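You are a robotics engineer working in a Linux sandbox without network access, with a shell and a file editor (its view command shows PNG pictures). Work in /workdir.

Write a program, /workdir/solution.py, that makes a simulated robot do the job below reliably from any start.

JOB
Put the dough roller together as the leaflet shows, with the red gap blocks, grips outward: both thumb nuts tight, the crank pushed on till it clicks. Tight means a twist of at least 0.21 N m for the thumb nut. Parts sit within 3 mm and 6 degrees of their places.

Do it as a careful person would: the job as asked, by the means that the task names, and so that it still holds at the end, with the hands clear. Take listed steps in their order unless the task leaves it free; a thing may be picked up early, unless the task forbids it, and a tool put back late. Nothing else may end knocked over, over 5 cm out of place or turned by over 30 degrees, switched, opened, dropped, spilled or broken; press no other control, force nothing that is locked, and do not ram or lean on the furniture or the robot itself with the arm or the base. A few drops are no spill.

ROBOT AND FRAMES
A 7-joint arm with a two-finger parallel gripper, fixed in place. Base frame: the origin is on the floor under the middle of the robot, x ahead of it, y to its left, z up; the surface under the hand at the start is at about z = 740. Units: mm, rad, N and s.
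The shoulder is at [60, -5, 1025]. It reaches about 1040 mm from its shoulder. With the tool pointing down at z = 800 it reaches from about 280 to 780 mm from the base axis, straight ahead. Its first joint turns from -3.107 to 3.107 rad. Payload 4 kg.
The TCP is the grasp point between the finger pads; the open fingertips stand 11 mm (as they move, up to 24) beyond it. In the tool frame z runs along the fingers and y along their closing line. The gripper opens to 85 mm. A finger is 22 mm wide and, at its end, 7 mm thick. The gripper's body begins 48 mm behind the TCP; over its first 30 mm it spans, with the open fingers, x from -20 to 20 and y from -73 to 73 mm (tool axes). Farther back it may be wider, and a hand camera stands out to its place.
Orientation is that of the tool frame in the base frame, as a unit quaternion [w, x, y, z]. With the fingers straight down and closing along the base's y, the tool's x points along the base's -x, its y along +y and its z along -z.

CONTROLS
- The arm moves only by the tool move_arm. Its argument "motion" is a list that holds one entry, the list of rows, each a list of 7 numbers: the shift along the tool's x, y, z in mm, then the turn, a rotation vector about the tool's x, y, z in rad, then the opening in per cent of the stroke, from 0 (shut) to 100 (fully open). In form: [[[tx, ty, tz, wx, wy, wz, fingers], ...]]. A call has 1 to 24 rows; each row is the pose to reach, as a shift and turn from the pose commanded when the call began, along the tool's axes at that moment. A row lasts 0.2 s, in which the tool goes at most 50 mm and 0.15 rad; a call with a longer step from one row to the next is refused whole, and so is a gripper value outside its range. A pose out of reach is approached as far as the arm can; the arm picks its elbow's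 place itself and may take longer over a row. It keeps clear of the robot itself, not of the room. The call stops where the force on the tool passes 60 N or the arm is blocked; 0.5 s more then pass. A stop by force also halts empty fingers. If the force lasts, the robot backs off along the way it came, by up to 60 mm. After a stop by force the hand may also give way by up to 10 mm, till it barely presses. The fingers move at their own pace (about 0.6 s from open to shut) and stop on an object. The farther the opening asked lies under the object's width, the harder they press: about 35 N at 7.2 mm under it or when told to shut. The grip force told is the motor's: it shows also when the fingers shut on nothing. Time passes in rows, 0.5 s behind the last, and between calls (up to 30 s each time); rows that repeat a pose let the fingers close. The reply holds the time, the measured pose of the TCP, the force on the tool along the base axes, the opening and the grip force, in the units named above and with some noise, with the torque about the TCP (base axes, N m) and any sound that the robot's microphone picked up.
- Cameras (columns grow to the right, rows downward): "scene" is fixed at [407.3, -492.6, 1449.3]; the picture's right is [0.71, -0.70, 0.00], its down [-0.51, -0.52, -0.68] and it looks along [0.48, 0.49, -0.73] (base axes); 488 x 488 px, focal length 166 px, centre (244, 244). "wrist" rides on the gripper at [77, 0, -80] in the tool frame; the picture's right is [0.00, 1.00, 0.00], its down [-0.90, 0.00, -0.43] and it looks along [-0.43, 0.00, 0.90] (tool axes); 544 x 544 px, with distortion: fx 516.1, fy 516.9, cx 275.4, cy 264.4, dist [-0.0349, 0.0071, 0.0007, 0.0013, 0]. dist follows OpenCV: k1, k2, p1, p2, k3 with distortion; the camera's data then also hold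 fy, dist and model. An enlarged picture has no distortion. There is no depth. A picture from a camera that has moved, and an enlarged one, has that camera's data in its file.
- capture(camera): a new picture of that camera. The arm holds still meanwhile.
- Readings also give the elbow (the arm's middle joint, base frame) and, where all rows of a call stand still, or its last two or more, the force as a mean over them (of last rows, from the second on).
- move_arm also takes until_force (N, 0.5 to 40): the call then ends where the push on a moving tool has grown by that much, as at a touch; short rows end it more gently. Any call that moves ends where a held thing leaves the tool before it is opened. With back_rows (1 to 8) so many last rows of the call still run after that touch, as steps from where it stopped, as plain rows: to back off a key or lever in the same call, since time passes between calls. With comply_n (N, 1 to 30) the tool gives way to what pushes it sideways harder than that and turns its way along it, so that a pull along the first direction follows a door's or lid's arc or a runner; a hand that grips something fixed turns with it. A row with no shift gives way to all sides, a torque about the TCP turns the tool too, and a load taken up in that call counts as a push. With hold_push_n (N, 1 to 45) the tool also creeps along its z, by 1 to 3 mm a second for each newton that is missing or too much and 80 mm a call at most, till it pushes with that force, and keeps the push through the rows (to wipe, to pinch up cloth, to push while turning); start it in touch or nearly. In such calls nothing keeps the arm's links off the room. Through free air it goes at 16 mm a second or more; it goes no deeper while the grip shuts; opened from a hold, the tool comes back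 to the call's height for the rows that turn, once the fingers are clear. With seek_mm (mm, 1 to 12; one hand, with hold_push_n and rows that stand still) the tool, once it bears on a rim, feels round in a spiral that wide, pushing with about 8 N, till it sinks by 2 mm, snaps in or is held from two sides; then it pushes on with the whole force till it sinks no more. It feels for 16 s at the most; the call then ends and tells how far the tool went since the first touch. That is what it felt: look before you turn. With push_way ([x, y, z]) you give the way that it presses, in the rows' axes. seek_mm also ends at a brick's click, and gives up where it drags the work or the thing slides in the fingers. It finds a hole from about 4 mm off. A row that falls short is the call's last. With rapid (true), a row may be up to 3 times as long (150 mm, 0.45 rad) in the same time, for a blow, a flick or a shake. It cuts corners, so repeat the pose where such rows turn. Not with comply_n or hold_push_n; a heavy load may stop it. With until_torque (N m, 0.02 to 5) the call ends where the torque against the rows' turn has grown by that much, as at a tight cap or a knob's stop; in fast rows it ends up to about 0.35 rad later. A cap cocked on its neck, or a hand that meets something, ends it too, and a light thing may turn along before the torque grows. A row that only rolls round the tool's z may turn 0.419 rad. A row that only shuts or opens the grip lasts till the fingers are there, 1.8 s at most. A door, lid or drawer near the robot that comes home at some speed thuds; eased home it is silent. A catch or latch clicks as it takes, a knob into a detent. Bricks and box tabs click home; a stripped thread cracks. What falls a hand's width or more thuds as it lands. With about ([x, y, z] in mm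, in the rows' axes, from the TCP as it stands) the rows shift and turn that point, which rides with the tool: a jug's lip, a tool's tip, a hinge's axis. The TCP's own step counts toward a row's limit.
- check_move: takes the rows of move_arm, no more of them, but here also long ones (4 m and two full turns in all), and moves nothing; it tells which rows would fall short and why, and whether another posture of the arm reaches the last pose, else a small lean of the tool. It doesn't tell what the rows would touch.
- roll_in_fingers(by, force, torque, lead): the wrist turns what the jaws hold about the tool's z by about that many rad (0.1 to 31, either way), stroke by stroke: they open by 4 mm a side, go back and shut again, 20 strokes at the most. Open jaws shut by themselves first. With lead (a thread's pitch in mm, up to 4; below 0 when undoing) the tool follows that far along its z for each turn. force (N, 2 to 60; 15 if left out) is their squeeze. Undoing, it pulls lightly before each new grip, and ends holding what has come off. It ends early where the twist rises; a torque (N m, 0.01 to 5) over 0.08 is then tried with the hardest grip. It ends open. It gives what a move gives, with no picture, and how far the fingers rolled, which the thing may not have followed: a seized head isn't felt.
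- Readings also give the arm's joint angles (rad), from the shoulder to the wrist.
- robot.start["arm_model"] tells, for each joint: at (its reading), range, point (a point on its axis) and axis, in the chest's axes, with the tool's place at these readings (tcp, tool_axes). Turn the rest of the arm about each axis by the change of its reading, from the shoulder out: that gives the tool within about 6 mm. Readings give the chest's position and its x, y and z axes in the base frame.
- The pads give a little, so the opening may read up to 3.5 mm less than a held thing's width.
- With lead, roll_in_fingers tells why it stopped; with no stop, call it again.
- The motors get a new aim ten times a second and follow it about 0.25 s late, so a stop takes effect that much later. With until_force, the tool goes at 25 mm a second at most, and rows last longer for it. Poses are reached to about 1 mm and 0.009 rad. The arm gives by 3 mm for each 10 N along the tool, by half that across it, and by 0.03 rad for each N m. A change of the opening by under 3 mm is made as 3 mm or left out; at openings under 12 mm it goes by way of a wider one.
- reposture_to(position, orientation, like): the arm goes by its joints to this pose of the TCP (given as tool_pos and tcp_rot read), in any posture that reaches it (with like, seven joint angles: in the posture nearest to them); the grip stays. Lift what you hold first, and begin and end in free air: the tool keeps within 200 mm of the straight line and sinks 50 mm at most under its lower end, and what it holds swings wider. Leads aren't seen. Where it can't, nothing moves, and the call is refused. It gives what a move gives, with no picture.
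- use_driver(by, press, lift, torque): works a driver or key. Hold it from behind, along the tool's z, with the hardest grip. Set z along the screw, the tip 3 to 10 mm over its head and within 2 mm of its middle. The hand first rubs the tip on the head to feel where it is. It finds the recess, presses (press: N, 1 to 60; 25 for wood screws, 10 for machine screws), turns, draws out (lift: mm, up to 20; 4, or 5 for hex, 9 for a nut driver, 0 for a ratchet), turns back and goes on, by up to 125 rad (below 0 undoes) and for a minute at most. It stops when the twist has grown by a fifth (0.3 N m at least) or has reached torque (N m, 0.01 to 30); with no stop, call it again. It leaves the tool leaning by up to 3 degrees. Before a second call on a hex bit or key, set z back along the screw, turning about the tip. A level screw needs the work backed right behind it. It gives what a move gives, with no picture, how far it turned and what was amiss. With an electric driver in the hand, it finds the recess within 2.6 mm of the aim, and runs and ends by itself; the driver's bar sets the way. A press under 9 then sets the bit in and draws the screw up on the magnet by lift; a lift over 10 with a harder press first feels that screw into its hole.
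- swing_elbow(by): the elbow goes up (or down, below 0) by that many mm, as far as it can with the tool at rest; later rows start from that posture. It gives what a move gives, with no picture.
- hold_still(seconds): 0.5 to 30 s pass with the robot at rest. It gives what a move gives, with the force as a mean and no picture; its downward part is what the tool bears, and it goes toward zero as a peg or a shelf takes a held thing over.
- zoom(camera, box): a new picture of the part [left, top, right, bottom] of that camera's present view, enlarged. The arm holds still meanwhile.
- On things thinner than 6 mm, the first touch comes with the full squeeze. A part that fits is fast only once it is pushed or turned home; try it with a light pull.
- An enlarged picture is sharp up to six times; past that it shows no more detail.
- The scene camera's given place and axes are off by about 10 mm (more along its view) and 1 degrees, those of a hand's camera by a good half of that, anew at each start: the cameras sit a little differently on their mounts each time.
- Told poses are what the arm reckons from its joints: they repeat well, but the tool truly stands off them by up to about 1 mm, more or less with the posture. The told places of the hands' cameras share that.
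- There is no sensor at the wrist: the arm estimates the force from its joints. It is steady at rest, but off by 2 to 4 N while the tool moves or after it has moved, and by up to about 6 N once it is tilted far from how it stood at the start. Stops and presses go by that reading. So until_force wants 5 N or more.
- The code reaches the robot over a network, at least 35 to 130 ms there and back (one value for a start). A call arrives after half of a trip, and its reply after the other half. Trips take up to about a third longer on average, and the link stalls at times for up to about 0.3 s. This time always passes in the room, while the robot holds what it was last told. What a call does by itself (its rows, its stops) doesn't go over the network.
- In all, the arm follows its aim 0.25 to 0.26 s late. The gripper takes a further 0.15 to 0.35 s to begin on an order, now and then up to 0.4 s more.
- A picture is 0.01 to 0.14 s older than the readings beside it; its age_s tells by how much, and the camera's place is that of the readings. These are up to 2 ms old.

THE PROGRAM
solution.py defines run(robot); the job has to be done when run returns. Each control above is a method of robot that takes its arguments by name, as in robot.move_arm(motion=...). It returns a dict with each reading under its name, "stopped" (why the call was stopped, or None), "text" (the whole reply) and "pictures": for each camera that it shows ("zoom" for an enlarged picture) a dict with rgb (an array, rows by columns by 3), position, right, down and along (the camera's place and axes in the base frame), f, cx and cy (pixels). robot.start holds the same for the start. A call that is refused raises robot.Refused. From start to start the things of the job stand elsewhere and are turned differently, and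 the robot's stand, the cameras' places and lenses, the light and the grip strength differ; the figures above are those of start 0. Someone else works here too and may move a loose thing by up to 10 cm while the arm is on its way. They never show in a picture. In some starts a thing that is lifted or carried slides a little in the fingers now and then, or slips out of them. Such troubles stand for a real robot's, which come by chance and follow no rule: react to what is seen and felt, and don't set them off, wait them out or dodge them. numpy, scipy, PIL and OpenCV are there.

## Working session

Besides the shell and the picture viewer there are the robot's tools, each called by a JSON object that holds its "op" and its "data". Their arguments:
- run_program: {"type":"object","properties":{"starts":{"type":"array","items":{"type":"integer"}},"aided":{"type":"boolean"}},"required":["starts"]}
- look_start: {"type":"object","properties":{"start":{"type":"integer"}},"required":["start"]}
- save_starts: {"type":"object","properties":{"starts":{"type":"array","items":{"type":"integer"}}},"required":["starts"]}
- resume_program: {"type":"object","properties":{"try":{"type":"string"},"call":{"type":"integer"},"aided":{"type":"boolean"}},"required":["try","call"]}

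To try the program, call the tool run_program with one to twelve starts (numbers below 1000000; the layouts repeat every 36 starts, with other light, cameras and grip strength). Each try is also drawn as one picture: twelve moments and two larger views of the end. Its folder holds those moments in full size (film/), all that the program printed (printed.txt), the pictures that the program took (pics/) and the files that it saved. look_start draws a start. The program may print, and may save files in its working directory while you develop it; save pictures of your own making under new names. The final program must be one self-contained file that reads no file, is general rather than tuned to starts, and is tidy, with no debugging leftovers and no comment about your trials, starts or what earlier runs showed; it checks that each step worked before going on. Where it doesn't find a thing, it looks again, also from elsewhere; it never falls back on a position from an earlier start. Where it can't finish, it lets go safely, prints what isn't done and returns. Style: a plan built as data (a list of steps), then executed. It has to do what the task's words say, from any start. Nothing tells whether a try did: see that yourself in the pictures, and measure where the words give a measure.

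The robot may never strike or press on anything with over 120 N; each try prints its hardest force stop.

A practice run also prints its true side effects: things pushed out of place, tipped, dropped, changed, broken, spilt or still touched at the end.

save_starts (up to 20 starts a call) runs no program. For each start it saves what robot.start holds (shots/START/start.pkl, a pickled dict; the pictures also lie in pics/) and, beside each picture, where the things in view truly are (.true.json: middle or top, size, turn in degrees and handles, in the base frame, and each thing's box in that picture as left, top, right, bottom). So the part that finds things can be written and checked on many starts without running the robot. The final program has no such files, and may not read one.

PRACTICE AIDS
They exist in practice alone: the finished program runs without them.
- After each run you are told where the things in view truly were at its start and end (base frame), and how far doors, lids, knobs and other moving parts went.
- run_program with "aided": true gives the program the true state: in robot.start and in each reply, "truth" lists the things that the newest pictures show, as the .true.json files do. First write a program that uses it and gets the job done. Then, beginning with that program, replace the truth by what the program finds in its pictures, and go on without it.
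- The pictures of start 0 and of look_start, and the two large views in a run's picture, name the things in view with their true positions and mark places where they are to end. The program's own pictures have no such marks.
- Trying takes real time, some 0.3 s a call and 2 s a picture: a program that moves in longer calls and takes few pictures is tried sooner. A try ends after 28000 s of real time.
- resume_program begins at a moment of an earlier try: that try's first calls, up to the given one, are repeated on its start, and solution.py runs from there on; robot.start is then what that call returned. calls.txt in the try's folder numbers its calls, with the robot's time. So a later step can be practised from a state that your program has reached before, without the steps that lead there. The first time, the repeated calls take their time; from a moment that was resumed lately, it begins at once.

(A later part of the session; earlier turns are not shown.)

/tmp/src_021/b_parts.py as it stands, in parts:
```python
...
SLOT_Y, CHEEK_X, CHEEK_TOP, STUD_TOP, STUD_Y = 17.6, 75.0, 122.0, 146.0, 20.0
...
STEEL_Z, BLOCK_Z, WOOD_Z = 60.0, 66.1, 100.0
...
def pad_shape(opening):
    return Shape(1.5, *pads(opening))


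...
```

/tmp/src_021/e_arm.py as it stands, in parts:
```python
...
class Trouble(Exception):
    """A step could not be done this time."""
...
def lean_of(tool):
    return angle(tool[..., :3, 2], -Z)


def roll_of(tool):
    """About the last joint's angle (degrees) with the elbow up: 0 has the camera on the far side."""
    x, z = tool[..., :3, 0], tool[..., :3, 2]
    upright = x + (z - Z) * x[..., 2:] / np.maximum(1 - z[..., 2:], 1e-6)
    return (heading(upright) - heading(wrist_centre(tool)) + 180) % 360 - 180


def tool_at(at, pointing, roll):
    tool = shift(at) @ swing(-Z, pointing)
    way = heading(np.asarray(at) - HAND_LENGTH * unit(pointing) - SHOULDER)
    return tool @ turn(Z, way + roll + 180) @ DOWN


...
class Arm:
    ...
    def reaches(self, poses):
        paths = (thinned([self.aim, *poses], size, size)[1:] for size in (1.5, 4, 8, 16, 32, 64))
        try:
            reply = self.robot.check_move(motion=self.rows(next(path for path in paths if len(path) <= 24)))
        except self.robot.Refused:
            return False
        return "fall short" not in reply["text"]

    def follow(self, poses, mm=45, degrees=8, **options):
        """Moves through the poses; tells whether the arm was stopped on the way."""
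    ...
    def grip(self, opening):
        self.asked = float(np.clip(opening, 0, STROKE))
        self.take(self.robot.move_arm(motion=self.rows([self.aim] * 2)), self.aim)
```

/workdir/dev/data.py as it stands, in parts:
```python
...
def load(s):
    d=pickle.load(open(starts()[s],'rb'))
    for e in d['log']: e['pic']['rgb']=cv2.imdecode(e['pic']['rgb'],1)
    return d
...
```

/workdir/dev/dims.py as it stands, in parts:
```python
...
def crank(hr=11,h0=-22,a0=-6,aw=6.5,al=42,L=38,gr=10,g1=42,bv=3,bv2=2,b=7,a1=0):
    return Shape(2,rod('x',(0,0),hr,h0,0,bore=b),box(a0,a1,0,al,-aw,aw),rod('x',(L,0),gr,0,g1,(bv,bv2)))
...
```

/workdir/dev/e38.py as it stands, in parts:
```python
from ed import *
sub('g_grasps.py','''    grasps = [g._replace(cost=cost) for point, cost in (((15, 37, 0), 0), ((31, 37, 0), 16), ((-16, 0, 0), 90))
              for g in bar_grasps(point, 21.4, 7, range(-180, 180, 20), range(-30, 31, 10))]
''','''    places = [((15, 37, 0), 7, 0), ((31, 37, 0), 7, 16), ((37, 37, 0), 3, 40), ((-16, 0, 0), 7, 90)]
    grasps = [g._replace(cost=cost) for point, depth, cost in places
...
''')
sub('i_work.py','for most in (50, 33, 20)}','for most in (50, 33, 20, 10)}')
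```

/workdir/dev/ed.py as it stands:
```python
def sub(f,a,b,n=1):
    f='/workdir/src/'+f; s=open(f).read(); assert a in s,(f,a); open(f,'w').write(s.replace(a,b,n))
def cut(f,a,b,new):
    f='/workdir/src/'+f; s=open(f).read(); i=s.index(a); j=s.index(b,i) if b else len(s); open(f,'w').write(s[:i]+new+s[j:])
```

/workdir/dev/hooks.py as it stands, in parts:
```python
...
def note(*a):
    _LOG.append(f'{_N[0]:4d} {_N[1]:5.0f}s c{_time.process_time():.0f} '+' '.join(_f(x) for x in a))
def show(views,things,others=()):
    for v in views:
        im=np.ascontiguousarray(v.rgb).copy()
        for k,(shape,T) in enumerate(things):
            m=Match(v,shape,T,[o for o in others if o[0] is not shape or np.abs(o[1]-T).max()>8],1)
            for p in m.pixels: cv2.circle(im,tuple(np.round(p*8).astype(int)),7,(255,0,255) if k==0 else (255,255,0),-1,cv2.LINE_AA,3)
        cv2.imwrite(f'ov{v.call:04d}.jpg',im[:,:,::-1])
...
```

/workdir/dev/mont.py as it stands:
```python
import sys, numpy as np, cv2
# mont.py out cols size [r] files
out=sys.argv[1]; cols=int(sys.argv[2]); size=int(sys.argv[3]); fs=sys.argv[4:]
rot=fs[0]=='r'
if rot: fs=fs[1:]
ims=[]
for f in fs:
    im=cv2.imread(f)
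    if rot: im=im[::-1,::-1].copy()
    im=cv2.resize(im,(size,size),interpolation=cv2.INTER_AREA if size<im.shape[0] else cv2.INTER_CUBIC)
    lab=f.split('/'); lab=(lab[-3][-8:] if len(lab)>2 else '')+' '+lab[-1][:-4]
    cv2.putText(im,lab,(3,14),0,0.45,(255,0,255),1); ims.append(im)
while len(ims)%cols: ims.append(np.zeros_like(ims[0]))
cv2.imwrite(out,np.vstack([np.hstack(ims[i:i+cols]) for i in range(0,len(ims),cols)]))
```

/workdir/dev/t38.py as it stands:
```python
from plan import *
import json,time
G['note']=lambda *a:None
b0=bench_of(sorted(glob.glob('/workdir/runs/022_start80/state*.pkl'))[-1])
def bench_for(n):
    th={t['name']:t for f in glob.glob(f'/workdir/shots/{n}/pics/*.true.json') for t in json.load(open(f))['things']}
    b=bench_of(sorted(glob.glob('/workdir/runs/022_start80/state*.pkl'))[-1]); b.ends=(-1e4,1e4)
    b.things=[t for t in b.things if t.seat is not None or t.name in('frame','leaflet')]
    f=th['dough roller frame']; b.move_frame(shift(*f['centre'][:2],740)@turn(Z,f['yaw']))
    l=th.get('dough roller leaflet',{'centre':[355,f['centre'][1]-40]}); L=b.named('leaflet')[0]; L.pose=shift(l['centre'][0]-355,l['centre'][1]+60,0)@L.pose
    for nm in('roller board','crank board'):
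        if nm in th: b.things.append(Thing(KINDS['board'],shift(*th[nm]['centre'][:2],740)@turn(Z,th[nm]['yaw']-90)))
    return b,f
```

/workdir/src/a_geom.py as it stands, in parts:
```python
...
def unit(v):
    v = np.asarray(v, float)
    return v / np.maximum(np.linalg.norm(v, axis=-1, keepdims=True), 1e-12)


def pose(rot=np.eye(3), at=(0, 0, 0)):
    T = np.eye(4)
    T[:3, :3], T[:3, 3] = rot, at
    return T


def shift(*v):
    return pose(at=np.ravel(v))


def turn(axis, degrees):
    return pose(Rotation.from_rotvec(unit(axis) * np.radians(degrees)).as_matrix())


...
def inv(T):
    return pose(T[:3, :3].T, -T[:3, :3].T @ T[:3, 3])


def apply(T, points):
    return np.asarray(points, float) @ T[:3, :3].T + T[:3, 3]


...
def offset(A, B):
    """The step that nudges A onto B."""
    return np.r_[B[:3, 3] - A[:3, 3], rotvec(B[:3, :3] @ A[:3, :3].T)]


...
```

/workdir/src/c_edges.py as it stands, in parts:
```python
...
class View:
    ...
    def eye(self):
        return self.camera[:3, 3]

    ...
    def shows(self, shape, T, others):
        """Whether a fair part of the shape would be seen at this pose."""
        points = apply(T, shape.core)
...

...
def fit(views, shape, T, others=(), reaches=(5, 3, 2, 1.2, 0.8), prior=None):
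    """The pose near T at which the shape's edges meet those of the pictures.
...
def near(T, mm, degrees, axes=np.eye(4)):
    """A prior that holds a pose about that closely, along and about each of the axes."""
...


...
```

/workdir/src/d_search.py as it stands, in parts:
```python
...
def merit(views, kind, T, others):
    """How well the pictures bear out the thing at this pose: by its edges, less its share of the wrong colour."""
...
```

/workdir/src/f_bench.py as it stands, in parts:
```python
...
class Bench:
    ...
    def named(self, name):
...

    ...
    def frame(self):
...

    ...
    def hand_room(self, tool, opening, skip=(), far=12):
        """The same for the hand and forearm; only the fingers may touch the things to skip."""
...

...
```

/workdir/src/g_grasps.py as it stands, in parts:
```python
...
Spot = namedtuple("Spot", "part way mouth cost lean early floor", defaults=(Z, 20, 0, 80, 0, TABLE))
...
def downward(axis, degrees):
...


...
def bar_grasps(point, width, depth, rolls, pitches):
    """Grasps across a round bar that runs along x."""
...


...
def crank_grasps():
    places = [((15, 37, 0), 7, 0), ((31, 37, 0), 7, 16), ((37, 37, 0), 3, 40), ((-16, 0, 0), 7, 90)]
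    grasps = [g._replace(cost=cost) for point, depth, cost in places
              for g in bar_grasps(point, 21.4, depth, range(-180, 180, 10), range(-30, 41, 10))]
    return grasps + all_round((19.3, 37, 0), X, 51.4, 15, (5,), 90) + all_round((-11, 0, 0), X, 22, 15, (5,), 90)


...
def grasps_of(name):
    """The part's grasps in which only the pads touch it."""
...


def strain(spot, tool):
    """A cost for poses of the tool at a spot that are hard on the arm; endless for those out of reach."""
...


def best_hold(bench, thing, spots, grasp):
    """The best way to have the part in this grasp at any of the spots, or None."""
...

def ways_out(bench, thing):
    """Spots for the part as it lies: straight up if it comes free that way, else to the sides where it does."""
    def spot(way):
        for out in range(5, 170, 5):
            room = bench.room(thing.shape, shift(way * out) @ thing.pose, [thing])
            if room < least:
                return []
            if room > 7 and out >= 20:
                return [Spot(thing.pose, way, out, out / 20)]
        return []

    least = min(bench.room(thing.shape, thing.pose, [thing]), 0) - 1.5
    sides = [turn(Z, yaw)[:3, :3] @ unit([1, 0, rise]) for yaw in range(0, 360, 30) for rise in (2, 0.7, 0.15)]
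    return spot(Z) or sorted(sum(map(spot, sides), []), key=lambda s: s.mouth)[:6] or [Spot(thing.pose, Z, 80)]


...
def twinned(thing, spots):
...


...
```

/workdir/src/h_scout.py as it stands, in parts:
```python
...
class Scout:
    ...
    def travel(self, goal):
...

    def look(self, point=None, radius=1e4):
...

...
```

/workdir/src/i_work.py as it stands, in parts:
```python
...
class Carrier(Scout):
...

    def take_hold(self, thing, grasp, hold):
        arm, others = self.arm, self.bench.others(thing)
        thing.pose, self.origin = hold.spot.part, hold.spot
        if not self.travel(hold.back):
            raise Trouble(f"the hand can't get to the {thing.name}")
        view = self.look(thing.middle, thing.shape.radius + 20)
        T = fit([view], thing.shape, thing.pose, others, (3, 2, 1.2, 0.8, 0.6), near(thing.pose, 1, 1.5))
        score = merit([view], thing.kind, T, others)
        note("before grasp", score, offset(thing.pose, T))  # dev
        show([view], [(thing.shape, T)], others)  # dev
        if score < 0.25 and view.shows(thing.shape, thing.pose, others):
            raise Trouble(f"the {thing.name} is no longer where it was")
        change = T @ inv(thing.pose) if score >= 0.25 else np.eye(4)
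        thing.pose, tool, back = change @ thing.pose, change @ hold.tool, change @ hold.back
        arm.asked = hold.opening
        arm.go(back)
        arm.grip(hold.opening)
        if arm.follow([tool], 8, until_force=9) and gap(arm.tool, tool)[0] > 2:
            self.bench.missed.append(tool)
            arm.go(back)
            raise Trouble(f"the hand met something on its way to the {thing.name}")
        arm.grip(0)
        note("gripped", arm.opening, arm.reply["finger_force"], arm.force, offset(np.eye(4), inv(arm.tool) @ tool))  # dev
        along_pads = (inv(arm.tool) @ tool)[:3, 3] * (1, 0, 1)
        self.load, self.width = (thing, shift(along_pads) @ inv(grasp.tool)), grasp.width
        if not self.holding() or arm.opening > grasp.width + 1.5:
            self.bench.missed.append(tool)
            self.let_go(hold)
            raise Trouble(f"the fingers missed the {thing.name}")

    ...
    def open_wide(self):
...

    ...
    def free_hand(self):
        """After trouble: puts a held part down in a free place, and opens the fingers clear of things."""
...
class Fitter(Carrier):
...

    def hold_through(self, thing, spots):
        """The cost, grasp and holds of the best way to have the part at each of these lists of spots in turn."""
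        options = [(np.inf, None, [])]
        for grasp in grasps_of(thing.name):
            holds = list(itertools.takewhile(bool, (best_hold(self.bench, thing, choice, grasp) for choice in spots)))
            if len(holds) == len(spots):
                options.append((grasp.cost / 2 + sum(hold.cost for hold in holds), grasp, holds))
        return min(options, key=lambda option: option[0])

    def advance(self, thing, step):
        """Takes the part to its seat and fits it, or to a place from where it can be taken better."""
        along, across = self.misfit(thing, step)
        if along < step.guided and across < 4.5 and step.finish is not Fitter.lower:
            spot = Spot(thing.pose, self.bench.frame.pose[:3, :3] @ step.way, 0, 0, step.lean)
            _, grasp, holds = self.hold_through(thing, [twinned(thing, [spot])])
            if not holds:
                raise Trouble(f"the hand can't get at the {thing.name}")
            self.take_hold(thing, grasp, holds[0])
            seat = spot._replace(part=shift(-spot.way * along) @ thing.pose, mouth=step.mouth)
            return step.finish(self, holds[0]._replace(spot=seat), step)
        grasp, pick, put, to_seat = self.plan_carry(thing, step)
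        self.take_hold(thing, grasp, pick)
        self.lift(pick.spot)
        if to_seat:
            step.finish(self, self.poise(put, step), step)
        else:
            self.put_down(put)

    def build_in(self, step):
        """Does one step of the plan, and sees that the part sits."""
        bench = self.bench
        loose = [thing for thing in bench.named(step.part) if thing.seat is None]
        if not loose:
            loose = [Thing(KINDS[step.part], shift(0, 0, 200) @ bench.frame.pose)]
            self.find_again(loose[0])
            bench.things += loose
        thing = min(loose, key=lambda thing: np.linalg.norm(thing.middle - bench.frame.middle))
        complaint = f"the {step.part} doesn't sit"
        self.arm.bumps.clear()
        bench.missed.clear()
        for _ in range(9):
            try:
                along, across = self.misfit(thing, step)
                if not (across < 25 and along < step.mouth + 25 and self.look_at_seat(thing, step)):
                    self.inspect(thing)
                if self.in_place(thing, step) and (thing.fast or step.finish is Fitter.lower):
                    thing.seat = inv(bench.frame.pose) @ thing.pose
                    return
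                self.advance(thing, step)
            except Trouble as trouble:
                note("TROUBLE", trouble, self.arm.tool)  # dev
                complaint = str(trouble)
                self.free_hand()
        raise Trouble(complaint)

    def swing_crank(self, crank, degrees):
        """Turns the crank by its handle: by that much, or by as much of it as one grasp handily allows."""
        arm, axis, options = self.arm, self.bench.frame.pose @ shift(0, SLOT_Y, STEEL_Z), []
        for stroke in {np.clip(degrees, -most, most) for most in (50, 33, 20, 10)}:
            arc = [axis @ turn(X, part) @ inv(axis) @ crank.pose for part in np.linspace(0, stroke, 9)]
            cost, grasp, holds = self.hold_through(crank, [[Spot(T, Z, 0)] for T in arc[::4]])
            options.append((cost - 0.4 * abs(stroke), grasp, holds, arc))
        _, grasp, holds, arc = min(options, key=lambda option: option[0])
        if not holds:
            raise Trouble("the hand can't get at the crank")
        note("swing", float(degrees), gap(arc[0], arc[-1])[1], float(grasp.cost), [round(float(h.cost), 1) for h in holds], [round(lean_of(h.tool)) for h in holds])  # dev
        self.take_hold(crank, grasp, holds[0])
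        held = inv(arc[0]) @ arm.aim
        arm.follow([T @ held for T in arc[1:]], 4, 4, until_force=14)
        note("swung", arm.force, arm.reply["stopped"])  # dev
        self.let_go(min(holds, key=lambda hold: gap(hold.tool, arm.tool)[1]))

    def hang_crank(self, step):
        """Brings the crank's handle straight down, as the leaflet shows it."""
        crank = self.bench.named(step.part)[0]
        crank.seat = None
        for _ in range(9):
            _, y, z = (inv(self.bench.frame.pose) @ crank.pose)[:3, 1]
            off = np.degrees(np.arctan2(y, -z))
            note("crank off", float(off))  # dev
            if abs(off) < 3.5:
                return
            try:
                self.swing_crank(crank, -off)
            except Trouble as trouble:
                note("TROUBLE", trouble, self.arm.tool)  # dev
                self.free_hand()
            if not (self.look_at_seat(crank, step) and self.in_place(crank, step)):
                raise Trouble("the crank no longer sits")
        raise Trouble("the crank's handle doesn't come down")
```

```bash
cd /workdir && ls; ls *.png dev/*.png /tmp/*.png 2>/dev/null | head -60; ls start0/pics; python - <<'E'
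import json
d=json.load(open('/workdir/shots/0/pics/000_scene.true.json'))
print(json.dumps(d)[:3500])
E
```

```text
dev
pics
runs
shots
solution.py
src
start0
/tmp/m.png
/tmp/n.png
dev/m.png
dev/m2.png
dev/sheet_scene0.png
dev/sheet_scene1.png
dev/sheet_scene2.png
dev/sheet_wrist0.png
dev/sheet_wrist1.png
dev/sheet_wrist2.png
000_scene.json
000_scene.png
000_wrist.json
000_wrist.png
{"time_s": 0.0, "things": [{"name": "dough roller frame", "centre": [535.0, -82.0, 813.0], "size": [190.0, 135.0, 146.0], "yaw": 77.0, "tilt": 0, "foot_top_z": [740.0, 886.0], "box": [185, 253, 228, 308]}, {"name": "steel roller", "centre": [664.0, -340.0, 768.0], "size": [36.0, 36.0, 186.0], "yaw": 0.0, "tilt": 90, "foot_top_z": [749.0, 787.0], "box": [250, 287, 285, 320]}, {"name": "wooden roller", "centre": [589.0, -350.0, 768.0], "size": [36.0, 36.0, 166.0], "yaw": 0.0, "tilt": 90, "foot_top_z": [749.0, 787.0], "box": [241, 301, 273, 334]}, {"name": "feed table", "centre": [437.0, -354.0, 770.0], "size": [116.0, 54.0, 78.0], "yaw": -38.0, "tilt": 68, "foot_top_z": [727.0, 813.0], "box": [208, 332, 243, 362]}, {"name": "red gap block", "centre": [454.0, 133.0, 764.0], "size": [32.0, 20.0, 28.0], "yaw": 53.0, "tilt": 0, "foot_top_z": [750.0, 778.0], "box": [166, 260, 171, 268]}, {"name": "red gap block", "centre": [555.0, 111.0, 750.0], "size": [32.0, 20.0, 28.0], "yaw": 170.0, "tilt": 90, "foot_top_z": [739.0, 761.0]}, {"name": "top bridge", "centre": [452.0, 262.0, 765.0], "size": [174.0, 64.0, 30.0], "yaw": -83.0, "tilt": 0, "foot_top_z": [750.0, 779.0], "box": [143, 239, 172, 262]}, {"name": "thumb nut", "centre": [687.0, 147.0, 757.0], "size": [30.0, 30.0, 15.0], "yaw": -149.0, "tilt": 0, "foot_top_z": [750.0, 765.0]}, {"name": "thumb nut", "centre": [628.0, 68.0, 747.0], "size": [30.0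, 30.0, 15.0], "yaw": 101.0, "tilt": 0, "foot_top_z": [740.0, 755.0]}, {"name": "roller crank", "centre": [554.0, 247.0, 761.0], "size": [59.0, 22.0, 67.0], "yaw": -178.0, "tilt": 90, "foot_top_z": [750.0, 772.0], "box": [169, 240, 184, 247]}, {"name": "crank board", "centre": [570.0, 244.0, 745.0], "size": [230.0, 280.0, 10.0], "yaw": 92.0, "tilt": 0, "foot_top_z": [740.0, 750.0], "box": [149, 223, 211, 270]}, {"name": "dough roller leaflet", "centre": [305.0, -63.0, 873.0], "size": [420.0, 193.0, 265.0], "yaw": 92.0, "tilt": 0, "foot_top_z": [740.0, 1005.0], "box": [86, 255, 207, 383]}, {"name": "blue gap block", "centre": [614.0, 277.0, 763.0], "size": [32.0, 20.0, 26.0], "yaw": -88.0, "tilt": 0, "foot_top_z": [750.0, 775.0]}, {"name": "blue gap block", "centre": [612.0, 334.0, 763.0], "size": [32.0, 20.0, 26.0], "yaw": 92.0, "tilt": 0, "foot_top_z": [750.0, 775.0]}]}
```

```bash
cd /workdir; ls pics | head; ls runs/004_start9/pics | head -40
```

```text
000_scene.json
000_scene.png
000_wrist.json
000_wrist.png
001_zoom.json
001_zoom.png
002_zoom.json
002_zoom.png
003_zoom.json
003_zoom.png
004_zoom.json
004_zoom.png
005_zoom.json
005_zoom.png
```

View /workdir/pics/002_zoom.png

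```text
The path /workdir/pics/002_zoom.png does not exist. Please provide a valid path.
```

View /workdir/pics/001_zoom.png

```text
The path /workdir/pics/001_zoom.png does not exist. Please provide a valid path.
```

```bash
cd /workdir && find runs/004_start9 pics -name "*.png" | head -30; ls runs/005_start9/pics | head -20
```

```text
runs/004_start9/film/01_0s.png
runs/004_start9/film/11_0s.png
runs/004_start9/film/09_0s.png
runs/004_start9/film/03_0s.png
runs/004_start9/film/06_0s.png
runs/004_start9/film/02_0s.png
runs/004_start9/film/00_0s.png
runs/004_start9/film/04_0s.png
runs/004_start9/film/10_0s.png
runs/004_start9/film/08_0s.png
runs/004_start9/film/07_0s.png
runs/004_start9/film/05_0s.png
runs/004_start9/pics/004_zoom.png
runs/004_start9/pics/000_scene.png
runs/004_start9/pics/005_zoom.png
runs/004_start9/pics/000_wrist.png
runs/004_start9/pics/001_zoom.png
runs/004_start9/pics/003_zoom.png
runs/004_start9/pics/002_zoom.png
runs/004_start9/film.png
000_scene.json
000_scene.png
000_wrist.json
000_wrist.png
002_wrist.json
002_wrist.png
003_zoom.json
003_zoom.png
004_zoom.json
004_zoom.png
005_zoom.json
005_zoom.png
006_zoom.json
006_zoom.png
```

```bash
cd /workdir && python dev/mont.py /tmp/m.png 3 500 runs/004_start9/pics/00[1-5]_zoom.png runs/005_start9/pics/003_zoom.png
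```

```text
(no output)
```

View /tmp/m.png

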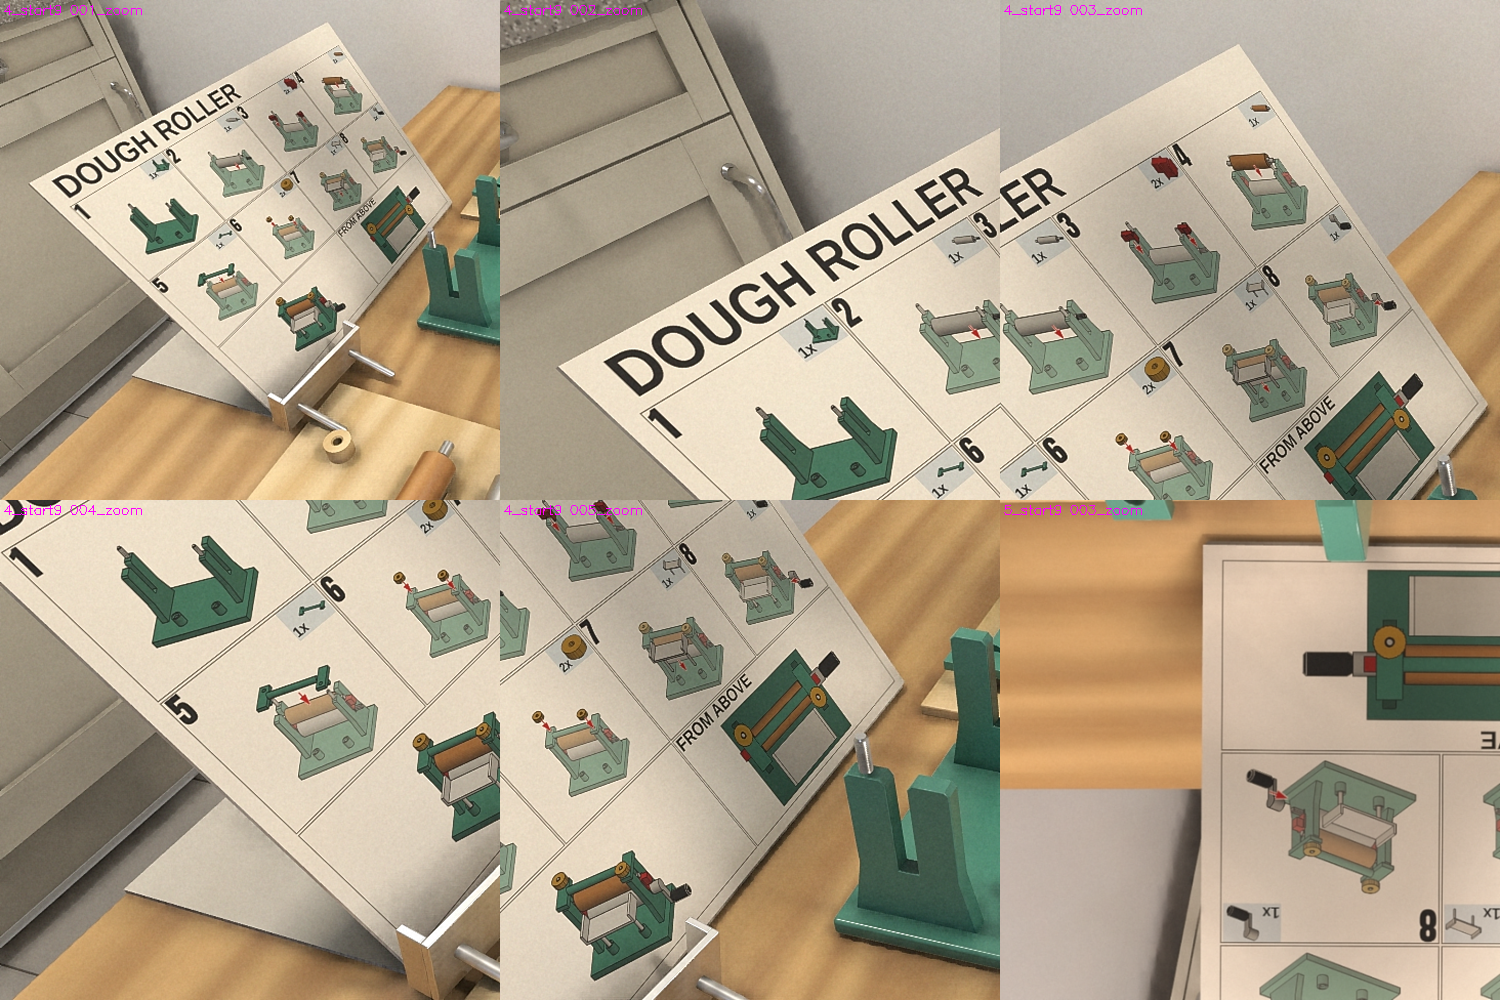

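```bash
cd /workdir/dev && cat > e39.py <<'E'
from ed import *
cut('i_work.py','    def swing_crank(self','    def hang_crank(self','''    def nudge_crank(self, crank, degrees):
        """Pushes the crank's handle round with the shut fingertips: by that much, or as far as they get."""
        arm = self.arm
        arm.grip(0)
        paths = (path for most in (100, 45, 20)
                 for path in itertools.islice(pushes(self.bench, crank, np.clip(degrees, -most, most)), 4))
        path = next((path for path in paths if self.travel(path[0]) and arm.reaches(path[1:])), None)
        if path is None:
            raise Trouble("the hand can't get at the crank")
        change = self.sight(crank)
        note("nudge", float(degrees), lean_of(path[0]), roll_of(path[0]))  # dev
        arm.follow([change @ tool for tool in path[1:-1]], 4, 4, until_force=14)
        note("nudged", arm.force, arm.reply["stopped"])  # dev
        arm.follow([arm.aim @ inv(path[-2]) @ path[-1]], 15, until_force=14)

''')
sub('i_work.py','self.swing_crank(crank, -off)','self.nudge_crank(crank, np.sign(off) - off)')
sub('i_work.py','''                note("TROUBLE", trouble, self.arm.tool)  # dev
                self.free_hand()
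            if not (self.look''','''                note("TROUBLE", trouble, self.arm.tool)  # dev
                print(f"Turning the crank: {trouble}.")
            self.open_wide()
            if not (self.look''')
cut('i_work.py','    def take_hold(self','        arm.asked = hold.opening','''    def sight(self, thing):
        """Looks at a part from just before it; gives the motion from where it was thought to be to where it is seen."""
        view, others = self.look(thing.middle, thing.shape.radius + 20), self.bench.others(thing)
        T = fit([view], thing.shape, thing.pose, others, (3, 2, 1.2, 0.8, 0.6), near(thing.pose, 1, 1.5))
        score = merit([view], thing.kind, T, others)
        note("before grasp", score, offset(thing.pose, T))  # dev
        show([view], [(thing.shape, T)], others)  # dev
        if score < 0.25 and view.shows(thing.shape, thing.pose, others):
            raise Trouble(f"the {thing.name} is no longer where it was")
        return T @ inv(thing.pose) if score >= 0.25 else np.eye(4)

    def take_hold(self, thing, grasp, hold):
        arm = self.arm
        thing.pose, self.origin = hold.spot.part, hold.spot
        if not self.travel(hold.back):
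            raise Trouble(f"the hand can't get to the {thing.name}")
        change = self.sight(thing)
        thing.pose, tool, back = change @ thing.pose, change @ hold.tool, change @ hold.back
''')
cut('i_work.py','    def hold_through(self','    def advance(self','')
sub('i_work.py','''            _, grasp, holds = self.hold_through(thing, [twinned(thing, [spot])])
            if not holds:
                raise Trouble(f"the hand can't get at the {thing.name}")
            self.take_hold(thing, grasp, holds[0])
            seat = spot._replace(part=shift(-spot.way * along) @ thing.pose, mouth=step.mouth)
            return step.finish(self, holds[0]._replace(spot=seat), step)
''','''            grasp, hold = best_grasp(self.bench, thing, spot)
            self.take_hold(thing, grasp, hold)
            seat = spot._replace(part=shift(-spot.way * along) @ thing.pose, mouth=step.mouth)
            return step.finish(self, hold._replace(spot=seat), step)
''')
sub('g_grasps.py','def ways_out(bench, thing):','''def best_grasp(bench, thing, spot):
    """The best grasp on the part at this spot, and its hold."""
    spots = twinned(thing, [spot])
    options = [(grasp, hold) for grasp in grasps_of(thing.name) if (hold := best_hold(bench, thing, spots, grasp))]
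    if not options:
        raise Trouble(f"the hand can't get at the {thing.name}")
    return min(options, key=lambda option: option[0].cost / 2 + option[1].cost)


def pushes(bench, crank, degrees):
    """Clear paths of the tool, the handiest first, on which the shut fingertips push the crank's handle so far round."""
    def room(tool, part):
        crank.pose = lay @ turn(X, part)
        least = bench.hand_room(tool, 0)
        crank.pose = lay
        return least

    lay, side, tips, options = crank.pose, np.sign(degrees), pad_shape(0).corners, []
    parts = np.linspace(-20 * side, degrees, 9)
    touched = {x: np.array([apply(lay @ turn(X, part), (x, 37, -10.7 * side)) for part in parts]) for x in (24, 38)}
    forward = side * (lay @ turn(X, degrees))[:3, 2]
    for lean, way, roll, x in itertools.product(range(8, 70, 12), range(0, 360, 20), range(-150, 151, 30), touched):
        tool = tool_at(touched[x][-1], turn(Z, way)[:3, :3] @ downward(Y, lean), roll)
        if tool[:3, 2] @ forward > 0:
            tip = max(apply(tool, tips), key=forward.dot)
            path = [shift(point - tip) @ tool for point in touched[x]]
            path = [path[0] @ shift(0, 0, -25), *path, shift(-10 * forward) @ path[-1] @ shift(0, 0, -25)]
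            options.append((strain(Spot(lay, Z, 0), np.array(path)).max() + x / 8, path))
    ahead = [0, 0, *(parts[1:] + 20 * side).clip(-abs(degrees) - 8, abs(degrees) + 8), degrees]
    for cost, path in sorted(options, key=lambda option: option[0]):
        if np.isfinite(cost) and all(room(tool, part) > 3 for tool, part in zip(path[::-1], ahead[::-1])):
            yield path


def ways_out(bench, thing):''')
E
python e39.py && cat > t40.py <<'E'
from t38 import *
for n in map(int,sys.argv[1:]):
  for off0 in (87,-87):
    b,f=bench_for(n); crank=b.named('crank')[0]; off=off0; out=[]; t=time.time()
    while abs(off)>3.5:
        crank.pose=b.frame.pose@shift(107.7,SLOT_Y,STEEL_Z)@turn(X,off-90)
        for most in (100,45,20):
            s=np.clip(-off,-most,most); ps=list(itertools.islice(pushes(b,crank,s),4))
            if ps: break
        if not ps: out.append(f'STUCK at {off}'); break
        out.append(f'{s}(n{len(ps)} l{round(lean_of(ps[0][0]))} r{round(roll_of(ps[0][0]))})'); off+=s
    print(n,off0,out,round(time.time()-t),flush=True)
E
(python t40.py 8 24 14 12 0 > /tmp/a.txt 2>&1 & python t40.py 22 33 32 17 29 > /tmp/b.txt 2>&1; wait); cat /tmp/a.txt /tmp/b.txt
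```

```text
8 87 ['-87(n4 l8 r-63)'] 1
8 -87 ['45(n4 l20 r-58)', '20(n4 l20 r-57)', 'STUCK at -22'] 8
24 87 ['-87(n2 l56 r-35)'] 1
24 -87 ['45(n4 l32 r63)', '20(n4 l32 r-86)', '20(n3 l44 r-85)'] 9
14 87 ['-87(n4 l20 r56)'] 1
14 -87 ['87(n4 l8 r-56)'] 1
12 87 ['-45(n4 l8 r0)', '-20(n4 l8 r30)', 'STUCK at 22'] 6
12 -87 ['87(n4 l20 r3)'] 1
0 87 ['-87(n4 l20 r-35)'] 1
0 -87 ['87(n4 l20 r-30)'] 1
22 87 ['-87(n4 l20 r-54)'] 1
22 -87 ['87(n4 l20 r54)'] 1
33 87 ['-87(n4 l20 r-55)'] 1
33 -87 ['87(n4 l8 r-35)'] 1
32 87 ['-87(n4 l20 r-27)'] 1
32 -87 ['87(n4 l20 r-32)'] 1
17 87 ['-87(n4 l20 r-27)'] 1
17 -87 ['45(n4 l8 r-32)', 'STUCK at -42'] 6
29 87 ['-45(n4 l8 r-59)', '-20(n4 l20 r0)', '-20(n4 l8 r35)'] 9
29 -87 ['87(n4 l20 r-5)'] 1
```

```bash
cd /workdir/dev && cat > e40.py <<'E'
from ed import *
cut('g_grasps.py','def pushes(bench','def ways_out(bench','''def pushes(bench, crank, degrees):
    """Clear paths of the tool, the handiest first, on which the shut fingertips push the crank's handle so far round."""
    def clear(tool, T):
        crank.pose = T
        room, crank.pose = bench.hand_room(tool, 0), lay
        return room > 3

    lay, side, tips, options = crank.pose, np.sign(degrees), pad_shape(0).corners, []
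    arc = [lay @ turn(X, part) for part in np.linspace(-20 * side, degrees, 9)]
    for x, push in itertools.product((24, 38), (side * Z, unit([0, 0.7, side]))):
        touched, forward = [apply(T, (x, 37, 0) - 10.7 * push) for T in arc], arc[-1][:3, :3] @ push
        ahead = [lay, lay, *(T @ shift(10 * push) for T in arc[1:-1]), arc[-1] @ shift(4 * push), arc[-1]]
        for lean, way, roll in itertools.product(range(8, 70, 12), range(0, 360, 20), range(-150, 151, 30)):
            tool = tool_at(touched[-1], turn(Z, way)[:3, :3] @ downward(Y, lean), roll)
            if tool[:3, 2] @ forward > 0:
                tip = max(apply(tool, tips), key=forward.dot)
                path = [shift(point - tip) @ tool for point in touched]
                path = [path[0] @ shift(0, 0, -25), *path, shift(-10 * forward) @ path[-1] @ shift(0, 0, -25)]
                options.append((strain(Spot(lay), np.array(path)).max() + x / 8 + 6 * push[1], path, ahead))
    for cost, path, ahead in sorted(options, key=lambda option: option[0]):
        if np.isfinite(cost) and all(map(clear, path[::-1], ahead[::-1])):
            yield path


''')
E
python e40.py; (python t40.py 8 24 14 12 0 > /tmp/a.txt 2>&1 & python t40.py 22 33 32 17 29 > /tmp/b.txt 2>&1; wait); cat /tmp/a.txt /tmp/b.txt
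```

```text
8 87 ['-87(n4 l8 r-63)'] 2
8 -87 ['87(n2 l32 r-90)'] 2
24 87 ['-87(n1 l56 r-94)'] 3
24 -87 ['45(n4 l32 r63)', '42(n4 l32 r34)'] 7
14 87 ['-87(n4 l20 r56)'] 2
14 -87 ['87(n4 l8 r-56)'] 2
12 87 ['-87(n4 l32 r61)'] 2
12 -87 ['87(n4 l20 r3)'] 2
0 87 ['-87(n4 l20 r-4)'] 2
0 -87 ['87(n4 l20 r-30)'] 2
22 87 ['-87(n4 l20 r-25)'] 2
22 -87 ['87(n4 l20 r-65)'] 2
33 87 ['-87(n4 l20 r-55)'] 2
33 -87 ['87(n4 l8 r-35)'] 2
32 87 ['-87(n4 l20 r-27)'] 2
32 -87 ['87(n4 l20 r-32)'] 2
17 87 ['-87(n4 l20 r-27)'] 2
17 -87 ['87(n1 l32 r0)'] 3
29 87 ['-87(n4 l20 r31)'] 3
29 -87 ['87(n4 l20 r-5)'] 2
```

```bash
cd /workdir/dev && cat > e41.py <<'E'
from ed import *
sub('g_grasps.py','''    places = [((15, 37, 0), 7, 0), ((31, 37, 0), 7, 16), ((37, 37, 0), 3, 40), ((-16, 0, 0), 7, 90)]
    grasps = [g._replace(cost=cost) for point, depth, cost in places
              for g in bar_grasps(point, 21.4, depth, range(-180, 180, 10), range(-30, 41, 10))]
''','''    grasps = [g._replace(cost=cost) for point, cost in (((15, 37, 0), 0), ((31, 37, 0), 16), ((-16, 0, 0), 90))
              for g in bar_grasps(point, 21.4, 7, range(-180, 180, 15), range(-30, 41, 10))]
''')
E
python e41.py && cd .. && python dev/build.py dev && python -c "import solution"
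cat dev/hooks.py
```

```text
2094 lines


# ---- dev hooks
import pickle as _pickle, time as _time, traceback as _tb
_LOG=[]; _IMS=[]; _VIEWS=[]; _N=[0,0.0]
np.set_printoptions(precision=2,suppress=True,linewidth=250)
def _f(a):
    if isinstance(a,np.ndarray) and a.shape==(4,4): return f'<{a[0,3]:.1f} {a[1,3]:.1f} {a[2,3]:.1f} yaw{heading(a[:3,0]):.0f} tilt{angle(a[:3,2],Z):.0f}>'
    if isinstance(a,np.ndarray) and a.shape==(6,): return '['+' '.join(f'{v:.1f}' for v in a[:3])+' | '+' '.join(f'{v:.1f}' for v in np.degrees(a[3:]))+']'
    if isinstance(a,np.ndarray): return '['+' '.join(f'{v:.1f}' for v in a.ravel())+']'
    if isinstance(a,float): return f'{a:.2f}'
    return str(a)
def note(*a):
    _LOG.append(f'{_N[0]:4d} {_N[1]:5.0f}s c{_time.process_time():.0f} '+' '.join(_f(x) for x in a))
def show(views,things,others=()):
    for v in views:
        im=np.ascontiguousarray(v.rgb).copy()
        for k,(shape,T) in enumerate(things):
            m=Match(v,shape,T,[o for o in others if o[0] is not shape or np.abs(o[1]-T).max()>8],1)
            for p in m.pixels: cv2.circle(im,tuple(np.round(p*8).astype(int)),7,(255,0,255) if k==0 else (255,255,0),-1,cv2.LINE_AA,3)
        cv2.imwrite(f'ov{v.call:04d}.jpg',im[:,:,::-1])
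def keep(w,left):
    note('STEP',left[0].title, w.bench.ends if len(left)==len(PLAN) else '')
    _pickle.dump(dict(left=len(left),top=np.packbits(w.bench.top),mount=w.camera.mount,table=w.camera.table,cam=(w.camera.on_tool,w.camera.f,w.camera.centre,w.camera.size),things=[(t.name,t.pose,t.seat) for t in w.bench.things]),open(f'state{_N[0]:04d}.pkl','wb'))
def restore(w,left):
    if not _STATE: return False
    import base64; s=_pickle.loads(base64.b64decode(_STATE))
    del left[:len(left)-s['left']]
    w.bench.set_top(np.unpackbits(s['top'])[:GRID[...,0].size].reshape(GRID.shape[:2])>0)
    w.camera.mount[:]=s['mount']; w.camera.table[:]=s['table']; w.camera.on_tool,w.camera.f,w.camera.centre,w.camera.size=s['cam']
    for n,T,seat in [(n.replace("bosses","cradles"),T,q) for n,T,q in s["things"]]:
        t=Thing(KINDS[n],T); t.seat=seat; t.fast=seat is not None and n in('crank','thumb nut'); w.bench.things.append(t)
    w.arm.asked=w.arm.opening
    return True
_look=Scout.look
def _look2(self,*a,**k):
    v=_look(self,*a,**k); v.call=_N[0]
    return v
Scout.look=_look2
_vinit=View.__init__
def _vinit2(self,picture,camera,tool,opening):
    _vinit(self,picture,camera,tool,opening)
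    _VIEWS.append(dict(call=_N[0],pic={**picture,'rgb':cv2.imencode('.png',np.ascontiguousarray(picture['rgb']))[1]},tool=tool,opening=opening))
View.__init__=_vinit2
class _Spy:
    def __init__(s,r):
        s._r=r; s.start=r.start; s.Refused=r.Refused; s.calls=[]; s.truth=None
        if _STATE:
            s.start=dict(r.start); s.start.setdefault('pictures',{})
            if 'tool_pos' not in s.start: s.start=r.hold_still(seconds=0.5)
            s.start={**s.start,'pictures':{'wrist':dict(right=X,down=Y,along=Z,position=X,f=1,cx=1,cy=1,rgb=[0]),'scene':dict(position=[0,0,3000])}}
    def __getattr__(s,n):
        f=getattr(s._r,n)
        def g(**k):
            try: r=f(**k)
            except s.Refused as e:
                note('REFUSED',n,e); raise
            _N[0]+=1; _N[1]=r.get('time_s',_N[1]); s.truth=r.get('truth')
            s.calls.append(f"{_N[0]} {n} { {a:b for a,b in k.items() if a!='motion'} } {r['text'] if n!='zoom' else ''}".replace('\n',' | '))
            if 'heard' in r['text']: note('SOUND',[l for l in r['text'].split('\n') if 'heard' in l])
            return r
        return g
_run=run
def run(robot):
    spy=_Spy(robot)
    try: _run(spy)
    except Exception:
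        note('CRASH',_tb.format_exc()); print(_tb.format_exc()[-600:])
    finally:
        open('log.txt','w').write('\n'.join(_LOG)+'\n'); open('replies.txt','w').write('\n'.join(spy.calls)+'\n'); _pickle.dump(_VIEWS,open('views.pkl','wb'))
_HAND=[]
_ml=Carrier.measure_load
def _ml2(self,view):
    before=self.load[1].copy(); truth=getattr(self.robot,'truth',None)
    _ml(self,view)
    th=self.load[0]; e=dict(call=view.call,name=th.name,before=before,after=self.load[1].copy(),others=[(t.name,t.pose.copy()) for t in self.bench.things if t is not th],truth=truth)
    if truth:
        c=min(truth['things'] if isinstance(truth,dict) else truth,key=lambda t:np.linalg.norm(np.array(t.get('centre',[0,0,0]))-th.middle))
        note('   truth',c['name'],'err',(np.array(c['centre'])-th.middle)@view.tool[:3,:3],'nominal',(np.array(c['centre'])-apply(view.tool@before,th.shape.middle))@view.tool[:3,:3],'tilt',c.get('tilt'),angle(th.pose[:3,2],Z))
        s=self.robot.start['pictures']['scene']; l=apply(inv(told_pose(s)),th.middle); p=s['f']*l[:2]/l[2]+[s['cx'],s['cy']]
        z=self.robot.zoom(camera='scene',box=[*(p-40),*(p+40)])['pictures']['zoom']; e['scene']={**z,'rgb':cv2.imencode('.png',np.ascontiguousarray(z['rgb']))[1]}
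    _HAND.append(e); _pickle.dump(_HAND,open('hand.pkl','wb'))
Carrier.measure_load=_ml2
```

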